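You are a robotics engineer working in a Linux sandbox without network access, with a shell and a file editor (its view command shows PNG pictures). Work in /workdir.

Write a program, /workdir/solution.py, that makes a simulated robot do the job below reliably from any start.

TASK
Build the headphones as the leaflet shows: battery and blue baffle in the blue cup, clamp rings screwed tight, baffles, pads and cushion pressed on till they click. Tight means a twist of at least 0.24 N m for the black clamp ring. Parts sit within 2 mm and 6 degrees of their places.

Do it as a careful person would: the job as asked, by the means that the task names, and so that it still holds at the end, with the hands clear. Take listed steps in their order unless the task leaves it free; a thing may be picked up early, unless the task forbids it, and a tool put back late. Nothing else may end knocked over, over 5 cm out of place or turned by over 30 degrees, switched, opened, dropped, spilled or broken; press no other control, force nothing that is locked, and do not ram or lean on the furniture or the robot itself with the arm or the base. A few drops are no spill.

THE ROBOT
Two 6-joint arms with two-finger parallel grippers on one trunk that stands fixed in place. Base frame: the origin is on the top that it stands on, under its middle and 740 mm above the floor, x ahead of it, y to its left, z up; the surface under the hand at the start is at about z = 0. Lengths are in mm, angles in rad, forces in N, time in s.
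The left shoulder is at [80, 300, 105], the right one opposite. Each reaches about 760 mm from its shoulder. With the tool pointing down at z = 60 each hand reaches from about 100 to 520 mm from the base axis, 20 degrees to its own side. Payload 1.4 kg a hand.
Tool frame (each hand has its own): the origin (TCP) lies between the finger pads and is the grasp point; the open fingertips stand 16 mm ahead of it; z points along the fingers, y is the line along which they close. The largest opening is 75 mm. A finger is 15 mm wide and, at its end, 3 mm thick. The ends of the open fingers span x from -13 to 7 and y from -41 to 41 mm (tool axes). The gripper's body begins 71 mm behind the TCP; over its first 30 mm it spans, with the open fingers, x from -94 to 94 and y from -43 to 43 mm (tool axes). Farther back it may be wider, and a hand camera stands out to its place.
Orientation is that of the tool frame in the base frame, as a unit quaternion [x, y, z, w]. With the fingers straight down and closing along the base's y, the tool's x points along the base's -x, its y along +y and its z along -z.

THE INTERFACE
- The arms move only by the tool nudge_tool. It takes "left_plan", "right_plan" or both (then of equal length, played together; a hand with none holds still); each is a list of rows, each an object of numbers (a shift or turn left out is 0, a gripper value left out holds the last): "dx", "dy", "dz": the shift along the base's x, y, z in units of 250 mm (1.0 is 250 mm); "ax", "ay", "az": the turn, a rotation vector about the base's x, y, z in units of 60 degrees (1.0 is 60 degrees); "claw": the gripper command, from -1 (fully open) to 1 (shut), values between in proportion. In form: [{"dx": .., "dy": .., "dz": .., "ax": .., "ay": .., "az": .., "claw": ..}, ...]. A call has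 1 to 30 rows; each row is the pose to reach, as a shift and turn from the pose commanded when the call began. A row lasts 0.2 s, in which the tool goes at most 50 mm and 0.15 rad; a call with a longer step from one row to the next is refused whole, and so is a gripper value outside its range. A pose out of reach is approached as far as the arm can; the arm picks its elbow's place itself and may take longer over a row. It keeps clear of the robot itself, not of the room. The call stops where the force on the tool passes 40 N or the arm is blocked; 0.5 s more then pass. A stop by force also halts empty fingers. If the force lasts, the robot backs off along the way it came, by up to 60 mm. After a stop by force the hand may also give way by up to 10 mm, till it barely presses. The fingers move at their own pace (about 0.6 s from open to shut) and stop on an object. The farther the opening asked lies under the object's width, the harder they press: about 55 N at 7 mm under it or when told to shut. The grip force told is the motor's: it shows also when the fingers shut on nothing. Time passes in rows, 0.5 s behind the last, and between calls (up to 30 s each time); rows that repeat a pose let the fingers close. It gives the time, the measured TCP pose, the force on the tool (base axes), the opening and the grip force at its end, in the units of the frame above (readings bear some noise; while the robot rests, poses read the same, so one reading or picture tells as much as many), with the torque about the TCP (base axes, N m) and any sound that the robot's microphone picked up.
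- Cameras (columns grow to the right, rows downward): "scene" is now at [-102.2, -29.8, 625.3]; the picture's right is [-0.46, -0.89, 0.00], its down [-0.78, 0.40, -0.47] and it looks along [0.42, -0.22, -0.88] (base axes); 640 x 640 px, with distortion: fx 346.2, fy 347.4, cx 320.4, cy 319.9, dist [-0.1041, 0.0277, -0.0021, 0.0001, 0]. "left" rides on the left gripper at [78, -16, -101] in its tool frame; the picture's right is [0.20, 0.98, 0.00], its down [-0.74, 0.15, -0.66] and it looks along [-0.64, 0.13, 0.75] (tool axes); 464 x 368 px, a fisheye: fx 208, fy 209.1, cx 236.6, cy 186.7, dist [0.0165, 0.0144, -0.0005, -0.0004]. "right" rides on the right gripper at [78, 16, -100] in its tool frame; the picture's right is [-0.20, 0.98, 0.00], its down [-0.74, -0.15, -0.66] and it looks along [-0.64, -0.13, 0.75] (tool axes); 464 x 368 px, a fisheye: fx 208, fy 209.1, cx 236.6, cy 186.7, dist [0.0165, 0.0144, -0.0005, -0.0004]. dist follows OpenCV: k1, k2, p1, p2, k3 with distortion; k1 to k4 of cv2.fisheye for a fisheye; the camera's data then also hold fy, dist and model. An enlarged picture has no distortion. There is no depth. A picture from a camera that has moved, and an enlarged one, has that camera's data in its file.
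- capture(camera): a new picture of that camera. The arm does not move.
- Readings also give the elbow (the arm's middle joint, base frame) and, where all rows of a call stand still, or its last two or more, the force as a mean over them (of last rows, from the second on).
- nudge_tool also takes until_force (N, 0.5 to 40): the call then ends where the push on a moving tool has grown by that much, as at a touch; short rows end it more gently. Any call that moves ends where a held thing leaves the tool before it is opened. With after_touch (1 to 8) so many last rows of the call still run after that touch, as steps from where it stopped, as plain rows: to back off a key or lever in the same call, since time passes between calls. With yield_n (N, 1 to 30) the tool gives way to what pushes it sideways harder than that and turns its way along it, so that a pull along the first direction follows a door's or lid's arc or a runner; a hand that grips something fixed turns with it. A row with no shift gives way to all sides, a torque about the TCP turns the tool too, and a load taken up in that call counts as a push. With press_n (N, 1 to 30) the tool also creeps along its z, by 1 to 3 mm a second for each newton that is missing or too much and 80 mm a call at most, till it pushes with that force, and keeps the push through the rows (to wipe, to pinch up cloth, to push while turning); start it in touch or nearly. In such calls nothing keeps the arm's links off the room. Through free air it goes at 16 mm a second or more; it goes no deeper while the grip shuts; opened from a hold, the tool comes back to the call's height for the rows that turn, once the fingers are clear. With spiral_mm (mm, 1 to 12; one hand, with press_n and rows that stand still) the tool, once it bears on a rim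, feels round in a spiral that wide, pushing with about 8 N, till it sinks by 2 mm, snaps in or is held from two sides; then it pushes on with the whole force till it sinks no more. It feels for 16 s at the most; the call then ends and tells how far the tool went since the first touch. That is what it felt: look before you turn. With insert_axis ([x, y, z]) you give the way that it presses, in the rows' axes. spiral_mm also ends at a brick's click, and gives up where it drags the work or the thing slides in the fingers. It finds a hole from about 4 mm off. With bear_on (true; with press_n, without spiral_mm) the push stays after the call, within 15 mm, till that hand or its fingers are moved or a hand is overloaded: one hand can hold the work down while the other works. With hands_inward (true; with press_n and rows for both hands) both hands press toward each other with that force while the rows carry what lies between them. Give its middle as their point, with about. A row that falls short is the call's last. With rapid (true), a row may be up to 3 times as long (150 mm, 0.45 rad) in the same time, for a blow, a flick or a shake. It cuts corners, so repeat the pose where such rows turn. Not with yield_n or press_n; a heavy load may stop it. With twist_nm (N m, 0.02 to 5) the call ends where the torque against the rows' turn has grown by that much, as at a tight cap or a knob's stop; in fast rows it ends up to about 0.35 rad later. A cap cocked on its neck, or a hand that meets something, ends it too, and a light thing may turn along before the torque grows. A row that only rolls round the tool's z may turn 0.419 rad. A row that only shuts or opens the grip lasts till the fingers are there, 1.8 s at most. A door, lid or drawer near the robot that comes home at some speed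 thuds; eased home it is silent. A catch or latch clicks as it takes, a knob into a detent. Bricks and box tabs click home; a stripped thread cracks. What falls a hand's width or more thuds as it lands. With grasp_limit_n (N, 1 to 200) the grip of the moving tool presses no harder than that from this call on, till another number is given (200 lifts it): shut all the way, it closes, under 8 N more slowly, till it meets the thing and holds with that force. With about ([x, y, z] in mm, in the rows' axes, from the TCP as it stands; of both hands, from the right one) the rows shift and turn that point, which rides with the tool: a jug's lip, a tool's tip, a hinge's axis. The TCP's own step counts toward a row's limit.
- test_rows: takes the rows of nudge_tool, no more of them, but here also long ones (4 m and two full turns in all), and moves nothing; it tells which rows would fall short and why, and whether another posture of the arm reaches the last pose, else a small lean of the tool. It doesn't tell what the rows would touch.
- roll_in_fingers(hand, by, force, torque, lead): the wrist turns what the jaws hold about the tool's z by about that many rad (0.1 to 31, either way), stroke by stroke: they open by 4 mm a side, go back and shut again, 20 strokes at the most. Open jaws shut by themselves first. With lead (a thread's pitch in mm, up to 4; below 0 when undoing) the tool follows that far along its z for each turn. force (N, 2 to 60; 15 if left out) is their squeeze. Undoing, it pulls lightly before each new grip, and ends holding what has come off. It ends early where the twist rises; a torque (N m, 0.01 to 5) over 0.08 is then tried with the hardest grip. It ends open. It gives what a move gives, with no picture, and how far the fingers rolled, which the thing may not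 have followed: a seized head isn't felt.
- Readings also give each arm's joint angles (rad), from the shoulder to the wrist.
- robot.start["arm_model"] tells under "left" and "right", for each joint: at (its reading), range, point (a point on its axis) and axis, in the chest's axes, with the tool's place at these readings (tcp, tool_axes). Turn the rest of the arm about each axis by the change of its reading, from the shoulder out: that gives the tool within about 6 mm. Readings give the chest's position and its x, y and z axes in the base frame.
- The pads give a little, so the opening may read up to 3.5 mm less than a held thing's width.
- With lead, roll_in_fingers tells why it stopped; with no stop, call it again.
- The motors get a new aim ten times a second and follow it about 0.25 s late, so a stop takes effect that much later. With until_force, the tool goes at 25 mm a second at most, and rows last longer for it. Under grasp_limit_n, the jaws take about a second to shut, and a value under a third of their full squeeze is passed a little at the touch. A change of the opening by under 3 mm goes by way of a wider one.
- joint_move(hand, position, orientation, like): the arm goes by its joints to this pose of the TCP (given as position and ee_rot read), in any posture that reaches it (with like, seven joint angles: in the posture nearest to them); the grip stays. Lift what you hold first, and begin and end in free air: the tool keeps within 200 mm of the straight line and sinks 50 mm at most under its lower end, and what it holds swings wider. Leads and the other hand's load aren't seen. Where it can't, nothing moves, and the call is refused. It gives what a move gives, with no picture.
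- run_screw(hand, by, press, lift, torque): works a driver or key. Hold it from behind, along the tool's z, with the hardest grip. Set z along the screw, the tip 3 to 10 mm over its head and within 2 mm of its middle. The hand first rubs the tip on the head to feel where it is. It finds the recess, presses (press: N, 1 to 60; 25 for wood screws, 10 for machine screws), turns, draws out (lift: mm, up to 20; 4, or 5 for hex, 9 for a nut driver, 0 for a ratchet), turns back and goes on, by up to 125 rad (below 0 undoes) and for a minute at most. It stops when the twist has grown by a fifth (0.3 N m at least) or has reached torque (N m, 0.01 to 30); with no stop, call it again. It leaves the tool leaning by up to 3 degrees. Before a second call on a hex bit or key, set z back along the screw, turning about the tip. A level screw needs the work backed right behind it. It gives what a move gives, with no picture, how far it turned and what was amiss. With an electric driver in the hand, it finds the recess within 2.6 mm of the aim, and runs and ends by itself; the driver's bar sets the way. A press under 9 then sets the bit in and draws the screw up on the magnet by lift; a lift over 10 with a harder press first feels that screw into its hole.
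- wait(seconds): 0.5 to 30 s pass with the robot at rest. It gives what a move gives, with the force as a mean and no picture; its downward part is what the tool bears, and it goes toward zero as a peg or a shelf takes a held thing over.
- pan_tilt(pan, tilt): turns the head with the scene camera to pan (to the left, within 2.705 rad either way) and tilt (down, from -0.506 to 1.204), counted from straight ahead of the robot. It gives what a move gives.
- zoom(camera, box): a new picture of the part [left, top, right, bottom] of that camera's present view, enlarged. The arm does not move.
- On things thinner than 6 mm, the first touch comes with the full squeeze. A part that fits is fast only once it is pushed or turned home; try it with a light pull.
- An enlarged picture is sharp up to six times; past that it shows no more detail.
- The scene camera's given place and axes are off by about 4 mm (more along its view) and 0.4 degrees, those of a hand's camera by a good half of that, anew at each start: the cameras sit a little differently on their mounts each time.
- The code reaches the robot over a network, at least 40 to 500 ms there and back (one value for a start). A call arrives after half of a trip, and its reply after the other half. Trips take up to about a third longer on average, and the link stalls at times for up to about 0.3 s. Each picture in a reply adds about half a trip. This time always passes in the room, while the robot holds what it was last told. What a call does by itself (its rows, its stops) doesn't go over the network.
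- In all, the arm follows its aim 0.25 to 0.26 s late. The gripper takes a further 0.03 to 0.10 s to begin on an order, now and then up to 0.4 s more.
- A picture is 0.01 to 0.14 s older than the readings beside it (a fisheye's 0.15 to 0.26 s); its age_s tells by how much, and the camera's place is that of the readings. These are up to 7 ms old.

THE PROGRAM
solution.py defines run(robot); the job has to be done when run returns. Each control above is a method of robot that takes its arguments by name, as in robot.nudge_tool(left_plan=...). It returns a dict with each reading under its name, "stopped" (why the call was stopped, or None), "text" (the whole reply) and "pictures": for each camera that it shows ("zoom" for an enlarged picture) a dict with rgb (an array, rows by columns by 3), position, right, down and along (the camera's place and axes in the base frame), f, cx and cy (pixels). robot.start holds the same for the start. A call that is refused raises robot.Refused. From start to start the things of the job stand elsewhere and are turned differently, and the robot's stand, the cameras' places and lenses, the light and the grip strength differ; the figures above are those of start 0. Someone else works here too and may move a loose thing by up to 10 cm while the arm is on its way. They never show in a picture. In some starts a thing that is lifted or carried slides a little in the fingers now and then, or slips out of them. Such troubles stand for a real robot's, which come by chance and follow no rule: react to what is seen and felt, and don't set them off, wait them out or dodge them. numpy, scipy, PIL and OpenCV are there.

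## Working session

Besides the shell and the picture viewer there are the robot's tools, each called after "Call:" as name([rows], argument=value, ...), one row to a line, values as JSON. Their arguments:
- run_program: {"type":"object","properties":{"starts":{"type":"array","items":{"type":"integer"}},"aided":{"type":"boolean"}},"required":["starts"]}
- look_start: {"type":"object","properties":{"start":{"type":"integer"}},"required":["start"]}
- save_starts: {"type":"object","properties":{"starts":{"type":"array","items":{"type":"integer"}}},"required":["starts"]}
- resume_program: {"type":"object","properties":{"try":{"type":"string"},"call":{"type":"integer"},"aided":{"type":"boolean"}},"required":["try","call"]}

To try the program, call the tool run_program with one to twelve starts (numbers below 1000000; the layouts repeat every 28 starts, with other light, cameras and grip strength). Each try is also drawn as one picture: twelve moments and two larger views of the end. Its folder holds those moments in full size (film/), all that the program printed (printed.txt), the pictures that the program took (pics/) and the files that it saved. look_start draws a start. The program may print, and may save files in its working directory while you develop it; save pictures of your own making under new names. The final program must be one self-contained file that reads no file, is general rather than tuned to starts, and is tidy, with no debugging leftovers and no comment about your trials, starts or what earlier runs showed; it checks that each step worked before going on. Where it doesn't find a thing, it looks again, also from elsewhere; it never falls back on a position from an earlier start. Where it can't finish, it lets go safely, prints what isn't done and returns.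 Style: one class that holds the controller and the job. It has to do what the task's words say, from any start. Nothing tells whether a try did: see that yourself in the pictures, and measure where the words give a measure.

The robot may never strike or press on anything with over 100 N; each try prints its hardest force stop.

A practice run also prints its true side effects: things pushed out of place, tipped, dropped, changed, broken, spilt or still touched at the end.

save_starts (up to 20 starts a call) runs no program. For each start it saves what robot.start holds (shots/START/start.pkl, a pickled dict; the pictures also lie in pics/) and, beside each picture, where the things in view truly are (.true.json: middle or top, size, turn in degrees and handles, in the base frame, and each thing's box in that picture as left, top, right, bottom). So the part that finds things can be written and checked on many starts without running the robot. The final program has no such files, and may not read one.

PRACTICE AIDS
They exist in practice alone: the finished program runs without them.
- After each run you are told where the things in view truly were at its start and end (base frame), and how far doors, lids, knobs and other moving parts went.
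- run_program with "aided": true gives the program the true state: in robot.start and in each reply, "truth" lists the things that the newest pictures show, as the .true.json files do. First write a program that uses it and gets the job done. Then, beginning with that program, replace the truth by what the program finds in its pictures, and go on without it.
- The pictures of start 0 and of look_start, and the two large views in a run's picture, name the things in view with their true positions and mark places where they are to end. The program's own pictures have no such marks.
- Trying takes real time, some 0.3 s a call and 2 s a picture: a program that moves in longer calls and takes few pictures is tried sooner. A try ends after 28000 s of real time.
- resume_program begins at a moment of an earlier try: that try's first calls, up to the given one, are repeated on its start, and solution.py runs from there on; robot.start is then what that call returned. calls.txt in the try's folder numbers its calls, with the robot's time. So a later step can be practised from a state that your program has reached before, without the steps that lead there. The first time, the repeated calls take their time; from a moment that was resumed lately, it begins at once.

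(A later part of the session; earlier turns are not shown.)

```bash
cd /workdir; cat src/70_look.py
```

```text
    # ------------------------------------------------------------ looking

    def picture(self, camera, view, point=None, radius=None):
        """A new picture from the camera of a view: all of it, or enlarged on a ball round a point."""
        if point is None:
            lens = self.call('capture', camera=camera)['pictures'][camera]
        else:
            size = np.array(view.lens['rgb'].shape[1::-1])
            half = min(radius * view.lens['f'] / norm(point - view.pose[:3, 3]), size.min() / 2)
            middle = np.clip(project(view, point), half, size - half)
            box = np.r_[middle - half, middle + half].round().astype(int).tolist()
            lens = self.call('zoom', camera=camera, box=box)['pictures']['zoom']
        return Record(lens=lens, pose=camera_pose(lens) if camera == 'scene' else view.pose, blockers=[],
                      softened={}, rgb=cv2.GaussianBlur(lens['rgb'].astype(np.float32), (0, 0), .7))

    def look(self, arm, point=None, radius=None):
        """A picture from a hand."""
        view = self.picture(arm.name, Record(lens=arm.lens, pose=self.tool(arm) @ arm.mount), point, radius)
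        view.blockers = [lambda points: hand_distance(carry(arm.mount @ inv(view.pose), points), arm.opening) - .6]
        return view

    def face(self, point):
        """Turns the head toward a point and takes a picture."""
        x, y, z = point - self.robot.start['pictures']['scene']['position'] * [1, 0, 1]
        self.call('pan_tilt', pan=float(np.arctan2(y, x + 60)), tilt=float(min(np.arctan2(-z, np.hypot(x, y)), 1.2)))
        return self.picture('scene', None)

    def find_fingers(self, arm):
        """Corrects the camera's place on the hand by where it sees the open fingertips, till that is done well."""
        if arm.fingers < .85:
            T, rows = self.tool(arm), tip_outline(75)
            view = self.look(arm, carry(T, TIP / 2), 52)
            starts = [slide(view, rows, pose(depth * view.pose[:3, 2]) @ T, 9)[0] for depth in range(-8, 9, 4)]
            found = max((fit(view, rows, start, spread(3, 3, 4, .003, .003, .003), (5, 3, 2, 1.5), mean=T)
                         for start in starts), key=lambda found: found.score)
            if found.score > arm.fingers:
                arm.mount, arm.fingers = inv(found.pose) @ view.pose, found.score
        return arm.fingers > .6

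    def forget(self, arm, share):
        """The local rest of an arm's error changes as the arm moves: lets go of a share of it."""
        local, keep = slice(arm.span.stop - 6, arm.span.stop), np.ones(33)
        keep[local] = 1 - share
        self.error, self.doubt = self.error * keep, self.doubt * np.outer(keep, keep)
        self.doubt[local, local] += spread(*ARM_SIGMAS[9:]) * (1 - (1 - share) ** 2)

    def fix(self, arm, view, enough=.45, good=.57):
        """Corrects the errors of an arm and of the frame by where the arm's view shows the frame, if that fit scores
        enough.  Tells whether it does."""
        T, model, tool = self.frame_pose(), frame_shape(self.models), self.tool(arm)
        slope = np.array([twist(inv(T) @ tool @ inv(self.tool(arm, error=error)) @ self.frame_pose(error))
                          for error in self.error + 1e-4 * np.eye(33)]).T / 1e-4
        prior, rows = slope @ self.doubt @ slope.T, outline(view, model, T)
        reach = 5 + 2 * np.sqrt(np.diag(prior) @ [1, 1, 0, 0, 0, 100 ** 2])

        def best(first, others, reach):
            return max((fit(view, rows, start, prior * 4, reaches, mean=T)
                        for start in [first] + [slide(view, rows, other, reach)[0] for other in others]
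                        for reaches in ((8, 5, 3, 2, 1.5), (3, 2, 1.5))), key=lambda found: found.score)

        found = best(T, [T], reach)
        for hops in HOPS @ np.linalg.cholesky(prior).T:
            if found.score < good:          # it may have caught on neighbouring edges
                near = found.pose if found.score > .4 else T
                found = best(found.pose, [near @ pose(hop[:3], hop[3:]) for hop in hops], reach + 10)
        found = fit(view, model, found.pose, prior, (2, 1.5), mean=T)
        if found.score < enough or found.count < 25:
            return False
        gain = self.doubt @ slope.T @ inv(prior)
        self.error = self.error + gain @ twist(inv(T) @ found.pose)
        self.doubt = self.doubt - gain @ (prior - inv(inv(prior) + found.info)) @ gain.T
        view.pose = self.tool(arm) @ arm.mount
        return True

    def watch(self, arm, place, share, part=None):
        """Fixes the frame by a close view of a place, after a wide one if the arm has moved much or the place is
        the band, which looks the same all along.  Returns the close view, and whether the frame was made out."""
        fixed = False
        for close in (False, True) if share == 1 or place == 'band' else (True,):
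            self.forget(arm, .3 if fixed else share)
            point = carry(self.place_pose(place), OVER) if close else None
            view = self.look(arm, point, 90 if place == 'band' else 60)
            if part:
                view.blockers.append(blocker(part.kind.model, self.tool(arm) @ arm.held if arm.part else part.pose))
            fixed |= self.fix(arm, view)
        del view.blockers[1:]
        if not fixed:
            self.doubt[30:, 30:] += spread(2, 2, .02)
        return view, fixed

    def close_in(self, arm, point):
        """Fixes the frame by ever closer views, the last of a point; or, if they don't bear each other out, not at all.
        The widest may be blurred."""
        before, whole = (self.error, self.doubt.copy()), carry(self.frame_pose(), OVER)
        for aim, radius, enough in (None, None, .3), (whole, 135, .6), (point, 60, .7):
            if not self.fix(arm, self.look(arm, aim, radius), enough, .72):
                self.error, self.doubt = before
                return False
            self.forget(arm, .3)
        return True

    def calibrate(self, arm):
        """Learns how an arm and its camera truly stand, from views of the cups in several postures."""
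        near, far = sorted(TINT, key=lambda place: norm(self.place_pose(place)[:2, 3] - arm.chain.base))
        fixes = 0
        for place, roll in (near, .01), (far, .8), (near, -.9), (far, -.5), (near, .6):
            point = carry(self.place_pose(place), OVER)
            try:
                self.hover([arm], point, (65, 110, 170), roll)
            except Setback:
                self.recover()
                continue
            self.forget(arm, 1)
            fixes += self.find_fingers(arm) and self.close_in(arm, point)
            if fixes == 3:
                arm.calibrated = True
                return
        raise Setback(f'the {arm.name} hand does not make out the cups')

    def surroundings(self, part):
        """What may hide a part."""
        return [blocker(model, T) for model, T in self.obstacles(part)[1:] if norm(T[:3, 3] - middle(part)) < 110]

    def see(self, arm, part):
        """Finds a loose part from close by.  Returns its pose as the arm sees it."""
        kind = part.kind
        view = self.look(arm, middle(part), kind.radius + 22)
        view.blockers += self.surroundings(part)
        found = locate(view, kind, [part.pose], 14, SEEN_SIGMAS, .82)
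        if found.score < .7 or not part.sure:
            other = locate(view, kind, self.guesses(kind, middle(part)), 14, SEEN_SIGMAS, .82)
            found = other if other.score > found.score + .04 * part.sure else found
        if found.score < .45:
            self.drop(part)
            self.search(self.look(arm), self.table_points(middle(part) - 130, middle(part) + 130))
            raise Setback(f'the {part.name} is not where it was')
        if tilt(found.pose) < .1:
            found = favour(view, kind, found, levelled(kind, found.pose), (5, 5, 5, .003, .003, .05))
        seen = aligned(kind, found.pose, part.pose)
        lying = self.rest(kind, seen)
        propped = (seen - lying)[2, 3] > (0 if self.place_at(middle(part)) else 10)
        part.pose, part.sure, part.merit = seen if propped else lying, True, 2
        return seen

    def feel(self, arm):
        if abs(arm.opening + 1 - arm.width) > 5:
            raise Setback(f'the {arm.part.name} is not in the fingers')

    def check_hold(self, arm, view):
        """Notices if the part in a hand has slid or swung between the fingers."""
        self.feel(arm)
        part, tool = arm.part, self.tool(arm)
        part.pose = tool @ arm.held
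        view.blockers += self.surroundings(part)
        found = locate(view, part.kind, [part.pose], 6, (1.5, 1.5, 1.5, .05, .05, .05))
        if 0 < found.score < .4:
            swung = [tool @ pose(TIP, (0, angle, 0)) @ pose(-TIP) @ arm.held for angle in np.arange(-6, 7) / 4]
            found = locate(view, part.kind, swung, 12, (3, 3, 3, .1, .1, .1))
        clear = found.score > .5 and found.count > 15
        if clear and favour(view, part.kind, found, part.pose, (.1, .1, .1, .002, .002, .002)) is found:
            slid = norm(change(aligned(part.kind, part.pose, found.pose), found.pose) * LEVER)
            part.pose, arm.held = found.pose, inv(tool) @ found.pose
            if slid > 35:
                raise Setback(f'the {part.name} has slid in the fingers')

    def sight(self, arm, place, share):
        """Looks at a place and at the part held over it.  Returns the tool's pose at which that part is seated."""
        kind = arm.part.kind
        view, fixed = self.watch(arm, place, share, arm.part)
        self.check_hold(arm, view)
        if not fixed and share == 1:
            raise Setback(f'the place of the {arm.part.name} is not to be made out')
        return aligned(kind, self.place_pose(place) @ kind.seat, self.tool(arm) @ arm.held) @ inv(arm.held)

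    def examine(self, arm, part, place, share):
        """Finds how a part lies at its place.  Tells whether it is seated there."""
        kind = part.kind
        view = self.watch(arm, place, share, part)[0]
        if len(kind.model.label):
            view = self.look(arm, middle(part), kind.radius + 12)
        view.blockers += self.surroundings(part)
        seat = aligned(kind, self.place_pose(place) @ kind.seat @ pose((0, 0, kind.proud)), part.pose)
        found = locate(view, kind, [part.pose, seat, pose((0, 0, kind.entry)) @ seat], 6, (2, 2, 2, .05, .05, .05))
        found = favour(view, kind, found, seat, (1, 1, .05, .002, .002, .02))
        part.pose, part.sure = max(found.pose, self.rest(kind, found.pose), key=lambda T: T[2, 3]), found.score > .4
        off = change(aligned(kind, seat, found.pose), found.pose)
        return part.sure and max(norm(off[:2]) / kind.play, off[2] / (1.2 + kind.proud / 3), norm(off[3:]) / .06) < 1
```

```bash
cd /workdir; cat src/80_find.py src/90_job.py
```

```text
    # ------------------------------------------------------------ finding things

    def table_points(self, low, high):
        """A grid on the board and the table between two corners, but for the cups and the leaflet."""
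        points = grid(low, high)
        points[:, 2] = BOARD_TOP * on_board(self.board, points)
        x, y, _ = abs(carry(inv(self.place_pose('blue')), points) + [0, 66, 0]).T
        ahead, aside, _ = carry(inv(self.leaflet), points).T
        return points[(np.hypot(x, y - 66) > 45) & ((ahead < -12) | (abs(aside) > 220))]

    def in_sight(self, view, points):
        """Which points are in a view and not behind an arm."""
        camera = view.pose[:3, 3]
        seen = in_frame(view, project(view, points), 25)
        links = np.vstack([self.body(arm, arm.q) for arm in self.arms]) - camera
        links = links[norm(links, axis=1) > 150]
        rays, lengths = unit(points - camera), norm(points - camera, axis=1)
        for link in links:
            along = np.clip(rays @ link, 0, lengths)
            seen &= link @ link + along * (along - 2 * rays @ link) > 40 ** 2
        seen[seen] = unblocked(view, points[seen])
        return seen

    def fit_frame(self, view, guesses):
        found = locate(view, Record(model=frame_shape(BARE), symmetry=1), guesses, 25, (15, 15, 8, .01, .01, .08))
        T = found.pose
        ray = T[:3, 3] - view.pose[:3, 3]
        return pose(T[:3, 3] + ray * (BOARD_TOP - T[2, 3]) / ray[2]) @ yaw(np.arctan2(T[1, 0], T[0, 0])), found.score

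    def find_leaflet(self, view):
        """Finds where along the board's far edge the leaflet stands, by its print."""
        y, z = np.mgrid[-270:270:2., 110:280:4.]
        grey = sample(view.rgb, project(view, carry(self.board @ LEAFLET_AT, np.stack([0 * y, y, z], -1)))).mean(-1)
        ink = abs(np.diff(grey)).mean(1)
        sums = np.convolve(np.minimum(ink, np.median(ink)), np.ones(205), 'valid')
        self.leaflet = self.board @ LEAFLET_AT @ pose((0, y[sums.argmax() + 102, 0], 0))

    def find_frame(self):
        """Finds the headphone frame by its dark cups: first roughly, then with the arms out of the way."""
        for y in 0, -250, 250:
            whole = self.face(np.array([330., y, 0]))
            points = grid((120, -600), (520, 600)) + OVER + [0, 0, BOARD_TOP]
            spots = likely_spots(whole, CUP, points[in_frame(whole, project(whole, points))])
            for _, (point, _) in zip(range(5), spots):
                view = self.picture('scene', whole, point + [50, 0, 0], 210)
                guesses = [pose((*point[:2], BOARD_TOP)) @ yaw(angle) @ inv(PLACES[place])
                           for place in TINT for angle in (0, -.15, .15)]
                board, score = self.fit_frame(view, guesses)
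                if score > .3:
                    self.board, self.leaflet = board, board @ LEAFLET_AT
                    self.make_homes()
                    for arm in self.arms:
                        self.park(arm)
                    whole = self.face(board[:3, 3])
                    self.board, score = self.fit_frame(self.picture('scene', whole, board[:3, 3], 160), [board])
                    if score > .6:
                        self.find_leaflet(whole)
                        self.doubt[30:, 30:] = spread(1, 1, .01)
                        return
                    break
        self.board = None
        raise Setback('the headphone frame is not to be seen')

    def guesses(self, kind, point):
        """The ways in which a part may lie at a point: flat, tipped over a near edge of the board, or awry in a cup."""
        tips, in_cup = [np.eye(4)], self.place_at(point) in TINT
        for angle in np.arange(0, 8, 1 if in_cup else 2) * pi / 4:
            out, axis = (self.board @ yaw(angle))[:3, :2].T
            if in_cup or np.diff(on_board(self.board, point + np.outer([-kind.radius - 6, 14], out)) * 1) < 0:
                tips += [pose(turn=axis * np.arctan(slope / kind.radius)) for slope in (5, 10, 17)]
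        turns = np.arange(12 // kind.symmetry or 1) * pi / 6
        return [self.rest(kind, pose(point) @ tip @ yaw(angle) @ pose(turn=(0, lean, 0)) @ pose(-kind.middle))
                for tip in tips for angle in turns for lean in kind.leans]

    def missing(self, name):
        return sum(step[0] == name for step in self.steps) - sum(part.name == name for part in self.loose)

    def note(self, name, T, merit):
        """Enters a part that was seen, unless better ones were seen in its place or of its kind."""
        kind = KINDS[name]
        part = Record(name=name, kind=kind, pose=T, merit=merit, sure=False)
        rivals = [other for other in self.loose if norm(middle(other) - middle(part)) < max(kind.slim, other.kind.slim)]
        if all(other.merit < merit for other in rivals):
            self.loose = [other for other in self.loose if not any(other is rival for rival in rivals)] + [part]
            if self.missing(name) < 0:
                self.drop(min((other for other in self.loose if other.name == name), key=lambda other: other.merit))

    def drop(self, part):
        self.loose = [other for other in self.loose if other is not part]

    def search(self, view, points):
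        """Notes the parts that a view shows at some points.  Tells which of the points it shows."""
        seen = self.in_sight(view, points)
        for name, kind in KINDS.items():
            spots = likely_spots(view, kind, points[seen] + [0, 0, .8 * kind.height], self.board)
            for _, (point, likeness) in zip(range(3 * (name in dict(self.steps))), spots):
                if any(norm(middle(part) - point) < part.kind.slim + 8 and part.merit > 1.45 for part in self.loose):
                    continue
                found = locate(view, kind, self.guesses(kind, point), kind.radius / 3 + 5, (5, 5, 5, .05, .05, .2))
                T = found.pose
                for _ in range(2):
                    ray = T[:3, 3] - view.pose[:3, 3]
                    T = pose(ray * (self.rest(kind, T) - T)[2, 3] / ray[2]) @ T
                if found.score > .3 and found.score + likeness > 1.15:
                    self.note(name, T, found.score + likeness)
        return seen

    def survey(self, wanted):
        """Looks for the parts: from the head, then with the hands where the head can't see and, if one of the
        wanted kind is still missing, everywhere."""
        for arm in self.arms:
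            self.park(arm)
        points = self.table_points((-70, self.board[1, 3] - 500), (660, self.board[1, 3] + 500))
        whole, unseen = self.face(self.board[:3, 3]), np.ones(len(points), bool)
        for x, y in product((-220, 80), (-300, 0, 300)):
            unseen &= ~self.search(self.picture('scene', whole, carry(self.board, np.array([x, y, 0])), 230), points)
        for todo, names in (unseen, list(KINDS)), (np.ones(len(points), bool), [wanted]):
            todo &= (points[:, 0] > -20) & (points[:, 0] < 620) & (abs(points[:, 1] - self.board[1, 3]) < 450)
            while todo.sum() > 150 and any(self.missing(name) > 0 for name in names):
                few = points[todo][::todo.sum() // 300 + 1]
                point = few[np.exp(-(norm(few[:, None] - few, axis=-1) / 90) ** 2).sum(1).argmax()]
                gap = norm(points - point, axis=1)
                todo &= gap > 50
                try:
                    arm = self.hover(self.arms, point, (110, 150))
                except Setback:
                    self.recover()
                else:
                    todo[gap < 220] &= ~self.search(self.look(arm), points[gap < 220]) | (gap[gap < 220] > 170)

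    # ------------------------------------------------------------ handling

    def choose(self, name, place):
        """The part for a place: one that already lies there, else the one on that side."""
        if self.missing(name) > 0:
            self.survey(name)
        if self.missing(name) > 0:          # it is nowhere else to be seen, so it may have fallen into its place
            self.note(name, self.place_pose(place) @ KINDS[name].seat, 0)
        parts = [part for part in self.loose if part.name == name]
        if not parts:
            raise Setback(f'no {name} is to be seen')
        return max(parts, key=lambda part: (self.place_at(middle(part)) == place, middle(part)[1] * PLACES[place][1, 3]))

    def approach(self, part, goal):
        """Brings a hand over a part.  Returns the grip to take, the part's pose as seen, and the pose at which it
        has to be set down on its way (None if that grip takes it to its goal)."""
        for _ in range(4):
            options, stop = self.ways(part, goal)
            if not options and not part.sure:
                self.see(self.hover(self.arms, middle(part), (65, 100)), part)
                continue
            option, known = self.travel(options), part.sure
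            seen = self.see(option.arm, part)
            T = part.pose @ option.hold
            if norm(change(option.pose, T) * LEVER) < 30:
                if self.strain(option.arm, T[None], option.opening, part)[0] < option.pick + 1.5:
                    return option, seen, stop
                if known:
                    self.shunned.append((option.arm, option.pose))
        raise Setback(f'no sure grip on the {part.name}')

    def grasp(self, part, option, seen):
        """Grips a part from just over it, after one more look."""
        arm, T = option.arm, seen @ option.hold
        above = carry(seen, part.kind.skin)[:, 2].max() - carry(T, TIP)[2] + 8
        self.glide(arm, backed_off(T, above), 12)
        seen = self.see(arm, part)
        if norm(change(T, seen @ option.hold) * LEVER) > 12:
            raise Setback(f'the {part.name} has moved')
        self.glide(arm, seen @ option.hold, 4)
        self.settle(arm, seen @ option.hold)
        self.jaws(arm, 0)
        arm.part, arm.held, arm.width, part.sure = part, option.skew @ inv(self.tool(arm)) @ seen, option.width, False
        self.feel(arm)

    def lift(self, arm):
        """Lifts the part in a hand a little, and finds how it sits between the fingers."""
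        kind = arm.part.kind
        self.glide(arm, pose((0, 0, 22)) @ self.tool(arm), 7)
        self.feel(arm)
        T = self.tool(arm) @ arm.held
        view = self.look(arm, carry(T, kind.middle), kind.radius + 12)
        found = locate(view, kind, [T], 5, (1.5, 1.5, 1.5, .04, .04, .04))
        if found.score > .35:
            arm.held = inv(self.tool(arm)) @ found.pose

    def bring(self, arm, goals, rise):
        """Carries the part in a hand to rise mm over the handiest of some poses, and returns that."""
        poses = goals @ inv(arm.held)
        costs = self.strain(arm, poses, arm.width + 3, arm.part, 4) + np.arange(len(poses)) / 500
        choice = self.travel(self.ranked(arm, poses, costs, rise))
        self.feel(arm)
        return choice.pose @ arm.held

    def let_go(self, arm):
        """Opens the fingers a little, draws them off the part and opens them fully.  A part that pops out as they
        open is pressed in again.  A finger that is under the part is drawn out low, so as not to tip it."""
        x, y, z = self.tool(arm)[:3, 1]
        under = abs(z) > .35
        for tries_left in 2, 1, 0:
            clicked = self.clicked
            self.relax(arm)
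            self.jaws(arm, arm.width + (8 if under else 5))
            if self.clicked or not clicked or not tries_left:
                break
            self.jaws(arm, 0)
            self.press(arm, self.tool(arm))
        arm.part.pose, arm.part = self.tool(arm) @ arm.held, None
        if under:
            ahead = unit(np.array([x, y, 0]) * z) + self.tool(arm)[:3, 2]
            self.glide(arm, pose(unit(ahead) * -14) @ self.tool(arm), 4)
        self.glide(arm, backed_off(self.tool(arm), RISE - 2), 8)
        self.jaws(arm, 75)

    def set_down(self, arm, goals):
        """Sets the part in a hand down at the handiest of some poses, feeling for what bears it."""
        kind = arm.part.kind
        goal = self.bring(arm, pose((0, 0, 1.5)) @ goals, 15)
        self.check_hold(arm, self.look(arm, carry(self.tool(arm) @ arm.held, kind.middle), kind.radius + 12))
        T = aligned(kind, pose((0, 0, -1.5)) @ goal, self.tool(arm) @ arm.held) @ inv(arm.held)
        self.glide(arm, T, 3)
        for _ in range(4):
            self.follow(arm, self.trace(arm, [T] * 3), push=5)
            rise = carry(self.tool(arm) - T, TIP)[2]
            if abs(rise) < 1.6:
                break
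            T = pose((0, 0, rise)) @ T
        self.let_go(arm)

    def put_aside(self, arm):
        """Sets the part in a hand down on a free spot of the board, as it hangs."""
        part = arm.part
        part.pose = self.tool(arm) @ arm.held
        hanging = pose(-middle(part)) @ part.pose
        self.set_down(arm, np.array([self.rest(part.kind, pose(spot) @ yaw(k * pi / 3) @ hanging)
                                     for spot in self.free_spots(part)[:80] for k in range(6)]))

    def press(self, arm, T):
        """Presses down at a tool pose, ever harder, till something clicks."""
        for force in 8, 14, 20, 26:
            if not self.clicked:
                self.follow(arm, self.trace(arm, [T] * 3), push=force)

    def insert(self, arm, place):
        """Seats the part in a hand.  While it is seen to stay proud or aside, lifts it and allows for that drift."""
        kind, drift = arm.part.kind, np.zeros(3)
        self.bring(arm, self.place_pose(place) @ kind.seat @ symmetries(kind), kind.entry + 12)
        self.glide(arm, pose((0, 0, kind.entry + 6)) @ self.sight(arm, place, 1), 3)
        T = self.sight(arm, place, .5)
        for tolerance in 1.1, 1.2, 1.3, 1.5, 1.7:
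            T = pose(-drift) @ T
            if place == 'band':             # the cushion's thick side, which hangs lower, is led by the band
                for shift in (-2, 0, 29), (-2, 0, 22), (1.5, 0, 21):
                    self.glide(arm, pose(shift) @ T, 2)
                self.wiggle(arm, T, 21, 12)
                self.glide(arm, pose((0, 0, -2)) @ T, 2)
            else:
                self.wiggle(arm, T, kind.entry + 3.5, kind.proud - 3)
            self.doubt[30:, 30:] += spread(.7, .7, .006)
            if kind.clicks:
                self.press(arm, self.tool(arm))
            if self.clicked == kind.clicks:  # it has clicked in; or a ring has caught its thread, and tugs at it
                return
            T = self.sight(arm, place, .5)
            off = change(T @ arm.held, self.tool(arm) @ arm.held)[:3]
            if not kind.clicks and max(norm(off[:2]), off[2] - kind.proud) < tolerance + kind.proud / 3:
                return
            drift = np.clip(drift + off * [.7, .7, 0], -2.5, 2.5)
            self.glide(arm, pose((0, 0, kind.entry + 6) - drift) @ T, 3)
        raise Setback(f'the {arm.part.name} does not go into its place')

    def look_over(self, place):
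        """Brings an empty hand over a place."""
        return self.hover(self.arms, carry(self.place_pose(place), OVER), (65, 110))

    def assemble(self, name, place):
        """Brings a part to its place, by way of a stopover if no one grip can, and checks that it sits there."""
        kind = KINDS[name]
        for arm in self.arms:
            if arm.part:                    # after a setback: begin anew, with a free view of the place
                self.put_aside(arm)
                self.watch(self.look_over(place), place, 1)
        for _ in range(6):
            part = self.choose(name, place)
            there = self.place_at(middle(part)) == place
            if there and (self.clicked if kind.clicks else self.examine(self.look_over(place), part, place, 1)):
                break
            option, seen, stop = self.approach(part, self.place_pose(place) @ kind.seat)
            arm = option.arm
            self.grasp(part, option, seen)
            if there and kind.clicks and stop is None:      # it may only lack a push
                self.press(arm, self.tool(arm))
            if not (kind.clicks and self.clicked):
                self.lift(arm)
                if stop is not None:
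                    self.set_down(arm, stop @ symmetries(kind))
                    self.shunned.append((None, stop))
                    continue
                self.insert(arm, place)
            self.let_go(arm)
            if self.clicked if kind.clicks else self.examine(arm, part, place, .7):
                break
        else:
            raise Setback(f'the {name} does not get to its place')
        self.drop(part)
        if place != 'band' and kind.seat[2, 3] > 20:
            self.models[place] = shape(*self.models[place].solids, *shifted(kind.model, kind.seat[:3, 3], kind.clicks))

    # ------------------------------------------------------------ screwing

    def ring_poses(self, arm, place):
        """Upright tool poses round the ring of a cup, 0.1 rad apart, in the order in which they screw it down."""
        ring = self.place_pose(place) @ KINDS['ring'].seat
        outward = np.arctan2(*(ring[:2, 3] - arm.chain.base)[::-1])
        grip = grip_pose(pose((0, 0, 7)), 0)
        return np.array([pose(ring[:3, 3]) @ yaw(outward - angle) @ grip for angle in np.arange(-13, 14) * .1])

    def grip_ring(self, arm, place, share):
        """Brings the open fingers to the beginning of a stroke and shuts them on the ring."""
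        self.watch(arm, place, share)
        poses = self.ring_poses(arm, place)
        self.glide(arm, poses[0], 5)
        self.settle(arm, poses[0])
        self.jaws(arm, 0, 25)
        if abs(arm.opening - 53) > 4:
            raise Setback('the clamp ring is not between the fingers')
        self.follow(arm, self.trace(arm, poses[[0, 0]]), push=10)
        return poses

    def screw(self, place):
        """Runs the ring of a cup down, bearing on it so that its baffle stays clicked in, and tightens it."""
        arm = min(self.arms, key=lambda arm: norm(self.place_pose(place)[:2, 3] - arm.chain.base))
        self.travel([Record(arm=arm, pose=self.ring_poses(arm, place)[0], rise=25, opening=64)])
        stiff = False
        for stroke in range(12):
            poses = self.grip_ring(arm, place, .7 if stroke else 1)
            if stiff:                       # the proof: a slow short turn has to meet the full twist
                path = self.trace(arm, [moved(poses[0], change(poses[0], poses[1]) * .4 * k) for k in range(1, 21)])
                tight = self.follow(arm, path, push=10, twist_nm=PROOF_TWIST)
            else:
                tight = self.follow(arm, self.trace(arm, poses[1:]), push=10, twist_nm=RUN_TWIST)
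            done, stiff = stiff and tight, tight
            self.doubt[30:, 30:] += spread(.7, .7, .008)
            self.press(arm, self.tool(arm))
            self.relax(arm)
            self.jaws(arm, 64)
            if done and self.clicked:
                break
            here = norm(change(poses, self.tool(arm))[:, 3:], axis=1).argmin()
            self.follow(arm, self.trace(arm, pose((0, 0, 3)) @ poses[here::-1]))
        else:
            raise Setback('a clamp ring does not get tight')
        self.glide(arm, pose((0, 0, 35)) @ self.tool(arm), 8)
        self.anchor(arm)
        self.models[place] = shape(*self.models[place].solids, *CLAMP)
        self.watch(arm, place, 1)

    # ------------------------------------------------------------ the job

    def is_home(self, arm):
        """Whether the part in a hand has clicked in or is down in its cup, and so may not be lifted."""
        kind, T = arm.part.kind, self.tool(arm) @ arm.held
        gap = min(norm((T - self.place_pose(place) @ kind.seat)[:3, 3]) for place in TINT)
        return self.clicked if kind.clicks else gap < kind.proud + 2.5

    def recover(self):
        """After a setback: lets go of what isn't properly held, and draws low hands up."""
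        for part in self.loose:
            part.sure = False
        for arm in self.arms:
            if arm.part and (abs(arm.opening + 1 - arm.width) > 5 or self.is_home(arm)):
                part, arm.part = arm.part, None
                part.pose = self.rest(part.kind, self.tool(arm) @ arm.held)
            if not arm.part and arm.opening < 70:
                self.jaws(arm, arm.opening + 8)
            x, y, z = carry(self.tool(arm), TIP) - [*arm.chain.base, 0]
            if z < 70:                      # an arm that is stretched out can't go straight up
                self.shift(arm, (*unit(np.array([x, y])) * -15 * (np.hypot(x, y) > 430), 40))
            if arm.adrift:
                self.anchor(arm)

    def attempt(self, action, *arguments):
        """Does a step, anew after each setback."""
        self.shunned = []
        for tries_left in range(7, -1, -1):
            try:
                if tries_left < 7:
                    self.recover()
                return action(*arguments)
            except TROUBLES:
                if not tries_left:
                    raise

    def prepare(self):
        if self.board is None:
            for arm in self.arms:
                self.anchor(arm)
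            self.find_frame()
        for arm in self.arms:
            if not arm.calibrated:
                self.calibrate(arm)
        self.survey(self.steps[0][0])

    def withdraw(self):
        for arm in self.arms:
            if arm.part:
                self.put_aside(arm)
        for arm in self.arms:
            self.park(arm)

    def do_steps(self):
        while self.steps:
            name, place = self.steps[0]
            if name == 'screw':
                self.attempt(self.screw, place)
            else:
                self.clicked = not KINDS[name].clicks
                self.attempt(self.assemble, name, place)
            self.steps.pop(0)

    def build(self):
        try:
            self.attempt(self.prepare)
            self.do_steps()
            print('The headphones are built.')
        except TROUBLES as setback:
            print(f'Gave up, as {setback}.  Not done:', ', '.join(f'{name} ({place})' for name, place in self.steps))
        try:
            self.recover()
            if self.board is not None:
                self.attempt(self.withdraw)
        except TROUBLES as setback:
            print(f'The hands are not drawn back, as {setback}.')


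def run(robot):
    HeadphoneBuilder(robot).build()
```

```bash
cd /workdir; cat dev/lab.py; cat src/30_vision.py
```

```text
from core import *
import time,traceback
NAMES={'battery':'battery','module':'module','felt':'felt','blue baffle':'blue baffle','red baffle':'red baffle','driver':'driver','grille':'grille','clamp':'ring','ear pad':'pad','cushion':'cushion'}
D6=np.array([1,1,1,57.3,57.3,57.3])
def kind_of(t): return next((n for k,n in NAMES.items() if k in t['name']),None)
def true_pose(t):
    n=kind_of(t); return pose(t['centre'])@yaw(np.radians(t['yaw'])+(pi/2 if n=='cushion' else 0))@pose(-KINDS[n].middle)
class Base(HeadphoneBuilder):
    def __init__(s,robot):
        s.start_log(robot); super().__init__(robot)
    def start_log(s,robot):
        s.log=[]; s.views=[]; s.truth=robot.start.get('truth'); s.n=int(os.getcwd().split('start')[-1].split('_')[0]); s.f=open('log.txt','w'); s.tag=''
    def p(s,*a): print('[%d %.0f]'%(len(s.log),s.readings['time_s']),*a,file=s.f,flush=True)
    def call(s,c,**k):
        r=super().call(c,**k)
        if r.get('truth'): s.truth=r['truth']
        s.log.append(dict(c=c,k=k,r={a:b for a,b in r.items() if a!='pictures'},q=[a.q for a in s.arms],aim=[a.aim for a in s.arms]))
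        known=('taken','time_s','left_','right_','chest','head','text','pictures','truth','stopped')
        ex={a:b for a,b in r.items() if not a.startswith(known) and 'joints allow' not in a and 'times; it has' not in a}
        if c!='test_rows' and (ex or r.get('stopped')): s.p('  !',c,r.get('stopped'),ex)
        if c=='test_rows' and 'fall short' in r['text']: s.p('  ! test',r['text'][:160])
        return r
    def picture(s,camera,view,point=None,radius=None):
        v=super().picture(camera,view,point,radius); v.i=len(s.log); v.raw=v.lens['rgb']; s.last_view=v; fn=sys._getframe(2).f_code.co_name
        arm=[a for a in s.arms if a.name==camera]
        s.views.append(dict(i=v.i,cam=camera,pose=v.pose,lens={k:x for k,x in v.lens.items() if k!='rgb'},tag=s.tag,fn=fn,point=point,qs=[a.q for a in s.arms],error=s.error,truth=s.truth,**(dict(q=arm[0].q,tool=s.tool(arm[0]),mount=arm[0].mount,opening=arm[0].opening,held=arm[0].held) if arm else {})))
        return v
    def show(s,v,items,tag=''): cv2.imwrite('v%03d_%s.jpg'%(v.i,tag),drawv(v,items,1,v.rgb.shape[0]!=640)[...,::-1],[1,88])
    def save(s): pickle.dump(dict(log=s.log,views=s.views,board=s.board,error=s.error,doubt=s.doubt,chains=[a.chain for a in s.arms]),open('data.pkl','wb'))

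def loadrun(name):
    d='/workdir/runs/'+name; D=Record(**pickle.load(open(d+'/data.pkl','rb'))); D.dir=d; D.n=int(name.split('start')[-1].split('_')[0]); return D
def getv(D,m):
    f=sorted(glob.glob(D.dir+'/pics/*.png'),key=lambda f:int(os.path.basename(f).split('_')[0]))[-len(D.views):][[x['i'] for x in D.views].index(m['i'])]; raw=cv2.imread(f)[...,::-1].copy()
    v=Record(**m); v.raw=raw; v.lens=dict(v.lens,rgb=raw); v.rgb=cv2.GaussianBlur(raw.astype(np.float32),(0,0),.7); v.blockers=[]; v.softened={}
    if 'tool' in m: v.blockers=[lambda p:hand_distance(carry(inv(m['tool']),p),m['opening'])-.6]
    return v

STATE=('error','doubt','arms','board','leaflet','loose','models','steps','clicked','shunned')
class Lab(Base):
    """the real program with logging, pictures and checkpoints"""
    stop_at=None; patience=5
    @classmethod
    def make(cls,robot):
        if robot.start['time_s']<1: return cls(robot)
        b=cls.__new__(cls); b.start_log(robot); b.robot=robot
        fs=glob.glob('/workdir/runs/*_start%d/ck/*.pkl'%b.n); f=min(fs,key=lambda f:(round(abs(float(os.path.basename(f)[:-4])-robot.start['time_s']),1),-os.path.getmtime(f)))
        st=pickle.load(open(f,'rb')); robot.start.setdefault('pictures',{})['scene']=st.pop('scene'); b.__dict__.update(st); b.read(robot.start); b.p('resumed',f,b.steps[:1]); b.resumed=True
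        if 'leaflet' not in st: b.leaflet=b.board@LEAFLET_AT
        for p in b.loose: p.kind=KINDS[p.name]
        return b
    def ck(s):
        os.makedirs('ck',exist_ok=True); st={k:getattr(s,k) for k in STATE}; st['scene']={'position':s.robot.start['pictures']['scene']['position']}
        pickle.dump(st,open('ck/%.1f.pkl'%s.readings['time_s'],'wb'))
    def attempt(s,action,*a):
        if action.__name__=='prepare' and getattr(s,'resumed',0): return
        if s.stop_at is not None and len(STEPS)-len(s.steps)>=s.stop_at and a: raise Setback('stop_at')
        if a: s.call('wait',seconds=.5); s.ck()
        s.p('STEP',action.__name__,*a,'cpu %.0f'%time.process_time()); s.tag=str(a[0] if a else '')
        n=[0]
        def act(*a):
            try: return action(*a)
            except TROUBLES as e:
                if not isinstance(e,Setback): s.p('BUG',traceback.format_exc()[-900:])
                s.p('SETBACK',e,[f.name for f in traceback.extract_tb(e.__traceback__)][2:-1]); n[0]+=1
                if n[0]>=s.patience: raise KeyError('patience')
                raise
        return super().attempt(act,*a)
    def near(s,name,p,r=60): return [(t['centre'],t['tilt']) for t in s.truth or [] if kind_of(t)==name and norm(np.array(t['centre'][:2])-p[:2])<r]
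    def fit_frame(s,v,g): r=super().fit_frame(v,g); s.p('frame',r[0][:2,3],'%.2f %.2f'%(np.degrees(np.arctan2(r[0][1,0],r[0][0,0])),r[1])); return r
    def survey(s,w):
        n=len(s.views); super().survey(w); s.p('survey',len(s.views)-n,'views; missing',{k:s.missing(k) for k in KINDS if s.missing(k)},[(p.name,round(float(p.merit),2)) for p in s.loose if p.merit<1.4])
    def find_fingers(s,arm): m=arm.mount; r=super().find_fingers(arm); s.p('fingers',arm.name,r,change(m,arm.mount)[:3],'%.2f'%arm.fingers); return r
    def fix(s,arm,v,*a):
        place=min(PLACES,key=lambda p:norm((s.place_pose(p)-s.tool(arm))[:2,3])); wide=v.lens.get('model')=='fisheye'
        T=inv(s.place_pose(place))@s.tool(arm); r=super().fix(arm,v,*a); d=change(T,inv(s.place_pose(place))@s.tool(arm))*D6
        s.p(' fix','W' if wide else 'c',place,r,'%.2f %d'%(LAST[0].score,LAST[0].count),d[:3].round(1),'%.1f'%norm(d[3:]),'F',(s.error[30:]*[1,1,57.3]).round(1))
        s.views[-1].update(fixed=v.pose,frame=s.frame_pose(),left=len(s.steps))
        if wide or not arm.part: s.show(v,[(frame_shape(s.models),s.frame_pose())],'fix')
        return r
    def see(s,arm,part):
        P=part.pose; n=len(s.views); s.first=None
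        try: r=super().see(arm,part); s.p(' see',part.name,arm.name,'%.2f'%LAST[0].score,(change(P,r)*D6).round(1),'tilt %.0f'%np.degrees(tilt(r)),'dz %.1f'%(r-s.rest(part.kind,r))[2,3]); s.views[-1].update(name=part.name,found=r,guess=P); s.show(s.last_view,[(part.kind.model,r)],'see'); return r
        except Setback: s.p(' see FAILED',part.name,middle(part),s.near(part.name,middle(part),150)); raise
    def approach(s,part,goal):
        o,seen,stop=r=super().approach(part,goal); s.p(' option',o.arm.name,'cost %.1f pick %.1f pitch %.2f'%(o.cost,o.pick,tilt(o.hold@pose(turn=(pi,0,0)))),'at',middle(part).round(),'stop',None if stop is None else stop[:3,3].round()); return r
    def lift(s,a):
        H=a.held; part=a.part; super().lift(a); s.p(' held %.2f'%LAST[0].score,(change(H,a.held)*D6).round(1),a.opening); s.views[-1].update(name=part.name,found=s.tool(a)@a.held); s.show(s.last_view,[(part.kind.model,s.tool(a)@a.held)],'held')
    def check_hold(s,arm,v):
        H=arm.held
        try: super().check_hold(arm,v)
        finally:
            s.hold_score=LAST[0].score
            if arm.held is not H: s.p(' SLID',(change(H,arm.held)*D6).round(1))
    def sight(s,arm,place,share):
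        try: T=super().sight(arm,place,share); s.p(' off %.2f'%s.hold_score,(change(T@arm.held,s.tool(arm)@arm.held)*D6).round(1)); return T
        finally: v=s.last_view; v.blockers=v.blockers[:1]; s.show(v,[(arm.part.kind.model,s.tool(arm)@arm.held)],'sight')
    def examine(s,arm,part,place,share):
        r=super().examine(arm,part,place,share); K=part.kind; S=aligned(K,s.place_pose(place)@K.seat,part.pose)
        s.p('EXAMINE',part.name,r,'%.2f'%LAST[0].score,(change(S,part.pose)*D6).round(1),s.near(part.name,S[:3,3])); s.show(s.last_view,[(K.model,part.pose)],'exam'); return r
    def grip_ring(s,arm,place,share):
        r=super().grip_ring(arm,place,share); s.p(' ring',arm.name,arm.opening,[(t['name'][:6],t['centre'],t['yaw']) for t in s.truth or [] if ('clamp' in t['name'] or 'baffle' in t['name']) and norm(np.array(t['centre'][:2])-s.place_pose(place)[:2,3])<30]); return r
    def follow(s,arm,path,*a,**k):
        q=arm.q; r=super().follow(arm,path,*a,**k)
        if 'twist_nm' in k: s.p(' stroke',k['twist_nm'],r,'dq6 %.2f'%(arm.q[5]-q[5]),s.readings[arm.name+'_torque'],s.readings[arm.name+'_force'])
        return r
import core
LAST=[None]; _fit=core.fit
def _logged(*a,**k): LAST[0]=_fit(*a,**k); return LAST[0]
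core.fit=_logged
def lab_run(robot,stop_at=None,cls=Lab):
    b=cls.make(robot); b.stop_at=stop_at
    try: b.build()
    except Exception: b.p(traceback.format_exc()[-1200:])
    finally:
        b.p('END cpu %.0f'%time.process_time(),b.steps[:1]); b.save(); robot.pan_tilt(pan=2.5,tilt=-.5)
# ---------------------------------------------------------------- vision

RAY = np.array([.4, .8, 1.3, 2, 3, 4.5, 6.5, 9, 12, 15, 18, 21, 25, 29, 34, 40, 48, 58, 70])
RAY = np.r_[-RAY[::-1], 0, RAY]
HOPS = np.random.default_rng(0).normal(size=(4, 12, 6))
FIRM = 6                                                    # the colour step, per pixel, of an edge that counts in full


def camera_pose(lens):
    return axes_pose(lens['position'], [lens[axis] for axis in ('right', 'down', 'along')])


def project(view, points):
    """Pixels of world points in a view."""
    x, y, z = np.moveaxis(carry(inv(view.pose), points), -1, 0)
    lens = view.lens
    if lens.get('model') == 'fisheye':
        r = np.hypot(x, y) + 1e-9
        angle = np.arctan2(r, z)
        gain = angle * np.polyval([*lens['dist'][::-1], 1], angle ** 2) / r
        x, y = x * gain, y * gain
    else:
        x, y = x / np.maximum(z, 1), y / np.maximum(z, 1)
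    if lens.get('model') == 'radial':
        k1, k2, p1, p2, k3 = lens['dist']
        r2 = np.minimum(x * x + y * y, 2.5)
        gain = np.polyval([k3, k2, k1, 1], r2)
        x, y = x * gain + 2 * p1 * x * y + p2 * (r2 + 2 * x * x), y * gain + p1 * (r2 + 2 * y * y) + 2 * p2 * x * y
    return np.stack([lens['f'] * x + lens['cx'], lens.get('fy', lens['f']) * y + lens['cy']], -1)


def sample(image, pixels):
    flat = pixels.astype(np.float32).reshape(-1, pixels.shape[-2], 2)
    values = cv2.remap(image, flat[..., 0], flat[..., 1], cv2.INTER_LINEAR, borderMode=cv2.BORDER_REPLICATE)
    return values.reshape(pixels.shape[:-1] + image.shape[2:])


def in_frame(view, pixels, margin=3):
    return ((pixels > margin) & (pixels < np.array(view.rgb.shape[1::-1]) - 1 - margin)).all(-1)


def blocker(model, T):
    return lambda points: distances(model, carry(inv(T), points)).min(0) - .5


def unblocked(view, points):
    """Which world points none of the view's blockers (signed distance functions) hides."""
    toward = unit(view.pose[:3, 3] - points)
    rays = points[:, None] + toward[:, None] * np.r_[1.5:60:2.5, 60:120:5, 120:250:8][:, None]
    free = np.ones(len(points), bool)
    for gaps in view.blockers:
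        free &= gaps(rays).min(1) > .4
    return free


def legible(view, model, T):
    """Outline rows along both sides of the strokes on a shape, as wide as they look, if the view can show them."""
    camera = carry(inv(T), view.pose[:3, 3])
    pixel = norm(camera) / view.lens['f']
    rows = model.label[:None if pixel < .42 and camera[2] > norm(camera) / 3 else 0].copy()
    rows[:, :3] += np.cross([0, 0, 1], rows[:, 3:6]) * np.hypot(.2, pixel)
    return rows


def outline(view, model, T, most=400, fine=False):
    """The edges of a shape at pose T that show: rows of (point, tangent, colour step across the edge)."""
    edges = model.edges[in_frame(view, project(view, carry(T, model.edges[:, :3])), -50)]
    edges = edges[np.linspace(0, len(edges) - 1, min(len(edges), 2 * most)).astype(int)]
    core, tangent, face1, face2, rho = np.split(edges, [3, 6, 9, 12], axis=1)
    sight = unit(core - carry(inv(T), view.pose[:3, 3]))
    side = unit(np.cross(tangent, sight))
    flip = np.where(dot(side, face1 + face2) < 0, -1, 1)[:, None]
    side, tangent = side * flip, tangent * flip
    keep = (rho[:, 0] == 0) | (np.minimum(dot(side, face1), dot(side, face2)) > -.02)
    point, tangent, side, sight = (core + rho * side)[keep], tangent[keep], side[keep], sight[keep]
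    rays = (point[:, None] + side[:, None] * np.array([[-.5], [.06], [.5]]))[:, :, None]
    gaps = distances(model, rays + sight[:, None, None] * RAY[:, None])
    inside = gaps.min(0) < 0
    first, hit = inside.argmax(-1), inside.any(-1)
    tint = model.tints[np.take_along_axis(gaps.argmin(0), first[..., None], -1)[..., 0]] * hit[..., None]
    rows = np.c_[point, tangent, unit(tint[:, 0] - tint[:, 2])][~hit[:, 1] | (RAY[first[:, 1]] > -.7)]
    letters = legible(view, model, T)
    if fine and len(letters):               # then the edges without a tint of their own can be done without
        rows = np.vstack([rows[rows[:, 6:].any(1)], letters])
    world = carry(T, rows[:, :3])
    return rows[in_frame(view, project(view, world)) & unblocked(view, world)]


def edge_pixels(view, rows, T):
    """Pixels of outline rows, and the unit normals there that point away from the solid."""
    pixels = project(view, carry(T, rows[:, :3]))
    along = unit(project(view, carry(T, rows[:, :3] + .1 * rows[:, 3:6])) - pixels)
    return pixels, np.c_[along[:, 1], -along[:, 0]]


def contrast(step, expected):
    """How strongly a colour step agrees with the expected one (any step counts where none is expected)."""
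    return np.where(expected.any(-1), dot(step, expected), norm(step, axis=-1) * .58)


def find_edges(view, rows, T, reach):
    """The best edge within reach pixels of each outline point: its pixel, its normal and its strength."""
    pixels, normal = edge_pixels(view, rows, T)
    offsets = np.arange(-reach - 1.5, reach + 1.51, .5)
    colours = sample(view.rgb, pixels[:, None] + offsets[:, None] * normal[:, None])
    strength = contrast(colours[:, :-2] - colours[:, 2:], rows[:, None, 6:9])
    before, here, after = strength[:, :-2], strength[:, 1:-1], strength[:, 2:]
    offsets = offsets[2:-2]
    peaks = np.maximum(here, 0) * ((here >= before) & (here >= after))
    best = np.arange(len(rows)), (np.sqrt(peaks) * np.exp(-(offsets / reach) ** 2 / 2)).argmax(1)
    bend = np.minimum(before[best] - 2 * here[best] + after[best], -1e-6)
    offset = offsets[best[1]] + .5 * np.clip(.5 * (before[best] - after[best]) / bend, -1, 1)
    return pixels + offset[:, None] * normal, normal, peaks[best]


def fit(view, model, start, prior, reaches=(8, 5, 3, 2, 1.5), mean=None, most=400):
    """Refines the pose of a shape (or an outline) on a view.  prior is the covariance of its twist about mean."""
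    mean = start if mean is None else mean
    x, weight = twist(inv(mean) @ start), inv(prior)
    nudges = np.diag([.01] * 3 + [1e-4] * 3)
    for turn, reach in enumerate(reaches):
        T = mean @ pose(x[:3], x[3:])
        if turn % 2 == 0:
            rows = outline(view, model, T, most, reach < 4) if isinstance(model, Record) else model
        if len(rows) < 12:
            return Record(pose=start, score=0., count=0, info=np.zeros((6, 6)))
        found, normal, strength = find_edges(view, rows, T, reach)
        ok = strength > 1.5
        trials = np.array([carry(mean @ pose(y[:3], y[3:]), rows[ok, :3]) for y in [x, *(x + nudges)]])
        misses = dot(project(view, trials) - found[ok], normal[ok])
        miss, slope = misses[0], (misses[1:] - misses[0]).T / np.diag(nudges)
        for width in reach, reach / 2, reach / 4, reach / 4:
            trust = 1 / (1 + (miss / max(width, .4)) ** 2) / max(width, 1) ** 2
            info = slope.T @ (slope * trust[:, None])
            step = -np.linalg.solve(info + weight, slope.T @ (trust * miss) + weight @ x)
            x, miss = x + step, miss + slope @ step
    count = np.minimum(strength[ok] / FIRM, 1) @ (abs(miss) < .8)
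    return Record(pose=mean @ pose(x[:3], x[3:]), score=count / len(rows), count=count, info=info)


def slide(view, model, T, reach):
    """The pose, shifted across the line of sight by up to reach mm, at which the outline meets most edges, and how
    well it does there."""
    rows = outline(view, model, T, 110) if isinstance(model, Record) else model
    if len(rows) < 12:
        return T, 0.
    middle = carry(T, rows[:, :3].mean(0))
    sight = unit(middle - view.pose[:3, 3])
    across = view.pose[:3, :2].T - np.outer(view.pose[:3, :2].T @ sight, sight)
    slope = (project(view, middle + across) - project(view, middle)).T
    reach = reach * norm(slope, axis=0).mean()
    stride = max(1, round(reach / 20))
    if stride not in view.softened:
        view.softened[stride] = cv2.GaussianBlur(view.rgb, (0, 0), stride)
    pixels, normal = edge_pixels(view, rows, T)
    steps = np.arange(-reach, reach + .1, stride)
    shifts = np.stack(np.meshgrid(steps, steps), -1).reshape(-1, 1, 2)
    inner, outer = (sample(view.softened[stride], pixels + shifts + side * normal) for side in (-stride, stride))
    merit = np.clip(contrast(inner - outer, rows[:, 6:9]) / 8, -1, 1).mean(1)
    return pose(np.linalg.solve(slope, shifts[merit.argmax(), 0]) @ across) @ T, merit.max()


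def locate(view, kind, guesses, reach, sigmas, enough=0.):
    """Fits a part to a view, from the likeliest of some guesses at its pose, each good to reach mm and to sigmas.
    A fit that doesn't score enough may have caught on wrong edges, and is tried again from nearby."""
    prior = spread(*sigmas[:5], sigmas[5] if kind.symmetry < ROUND else 1e-4)
    guesses = [T for T in guesses if kind.symmetry < ROUND or unit(view.pose[:3, 3] - T[:3, 3]) @ T[:3, 2] > .3] or guesses
    starts = sorted((slide(view, kind.model, T, reach) for T in guesses), key=lambda start: -start[1])
    fits = [(fit(view, kind.model, T, prior, reaches, most=150), T)
            for T, _ in starts[:4 + len(starts) // 15] for reaches in ((10, 7, 5, 3, 2, 1.5), (4, 3, 2, 1.5))]
    best, T = max(fits, key=lambda entry: entry[0].score)
    for hop in HOPS[0] * np.sqrt(np.diag(prior)):
        if best.score < enough:
            start = slide(view, kind.model, best.pose @ pose(hop[:3], hop[3:]), reach)[0]
            other = fit(view, kind.model, start, prior, (16, 10, 7, 5, 3, 2, 1.5), mean=T, most=150)
            best = other if other.score > best.score + .02 else best
    letters = legible(view, kind.model, best.pose)
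    if len(letters):                        # they are sharp, but have to be met closely
        prior, sight = 4 * prior, unit(T[:3, 3] - view.pose[:3, 3])
        for rough, depth in product((T, best.pose), (0, -3, 3)):
            start = slide(view, letters, pose(depth * sight) @ rough, 3)[0]
            best = max(best, fit(view, kind.model, start, prior, (3.9, 3, 2, 1.5), mean=T), key=lambda found: found.score)
    return fit(view, kind.model, best.pose, prior, (3, 2, 1.5), mean=T)


def favour(view, kind, found, T, sigmas):
    """The fit of a part that keeps within sigmas of a pose to be expected, unless the fit found is clearly better."""
    bound = fit(view, kind.model, T, spread(*sigmas), (6, 4, 3, 2, 1.5))
    return bound if bound.score > found.score - .1 else found


def levelled(kind, T):
    """The pose of a part turned about its middle till it lies flat."""
    return pose(carry(T, kind.middle)) @ yaw(np.arctan2(T[1, 0] - T[0, 1], T[0, 0] + T[1, 1])) @ pose(-kind.middle)


def on_board(board, points):
    return (abs(carry(inv(board), points)[..., :2] - GROUND.solids[0].box[:2].mean(1))
            < np.diff(GROUND.solids[0].box[:2])[:, 0] / 2).all(-1)


def likely_spots(view, kind, points, board=None):
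    """Points, the best first, whose colour against that round them is a part's; with how much it is, up to 1."""
    angles = np.arange(12) * pi / 6
    inner, outer = (points[:, None] + radius * np.c_[np.cos(angles), np.sin(angles), 0 * angles]
                    for radius in (kind.girth, kind.radius * 1.1 + 6))
    expected = kind.colour if board is None else kind.colour - TABLE * ~on_board(board, outer)[..., None]
    step = np.log(sample(view.rgb, project(view, inner)) + 12) - np.log(sample(view.rgb, project(view, outer)) + 12)
    miss, whole = (norm(v - .8 * v.mean(-1, keepdims=True), axis=-1) for v in (step - expected, expected))
    likeness = np.sort(1 - miss / (whole + .03), axis=1)[:, 3:].mean(1)
    while len(points) and likeness.max() > .45:
        near = norm(points - points[likeness.argmax()], axis=1) < kind.radius * 1.5
        yield points[near & (likeness > .8 * likeness.max())].mean(0), likeness.max()
        likeness[near] = 0
```

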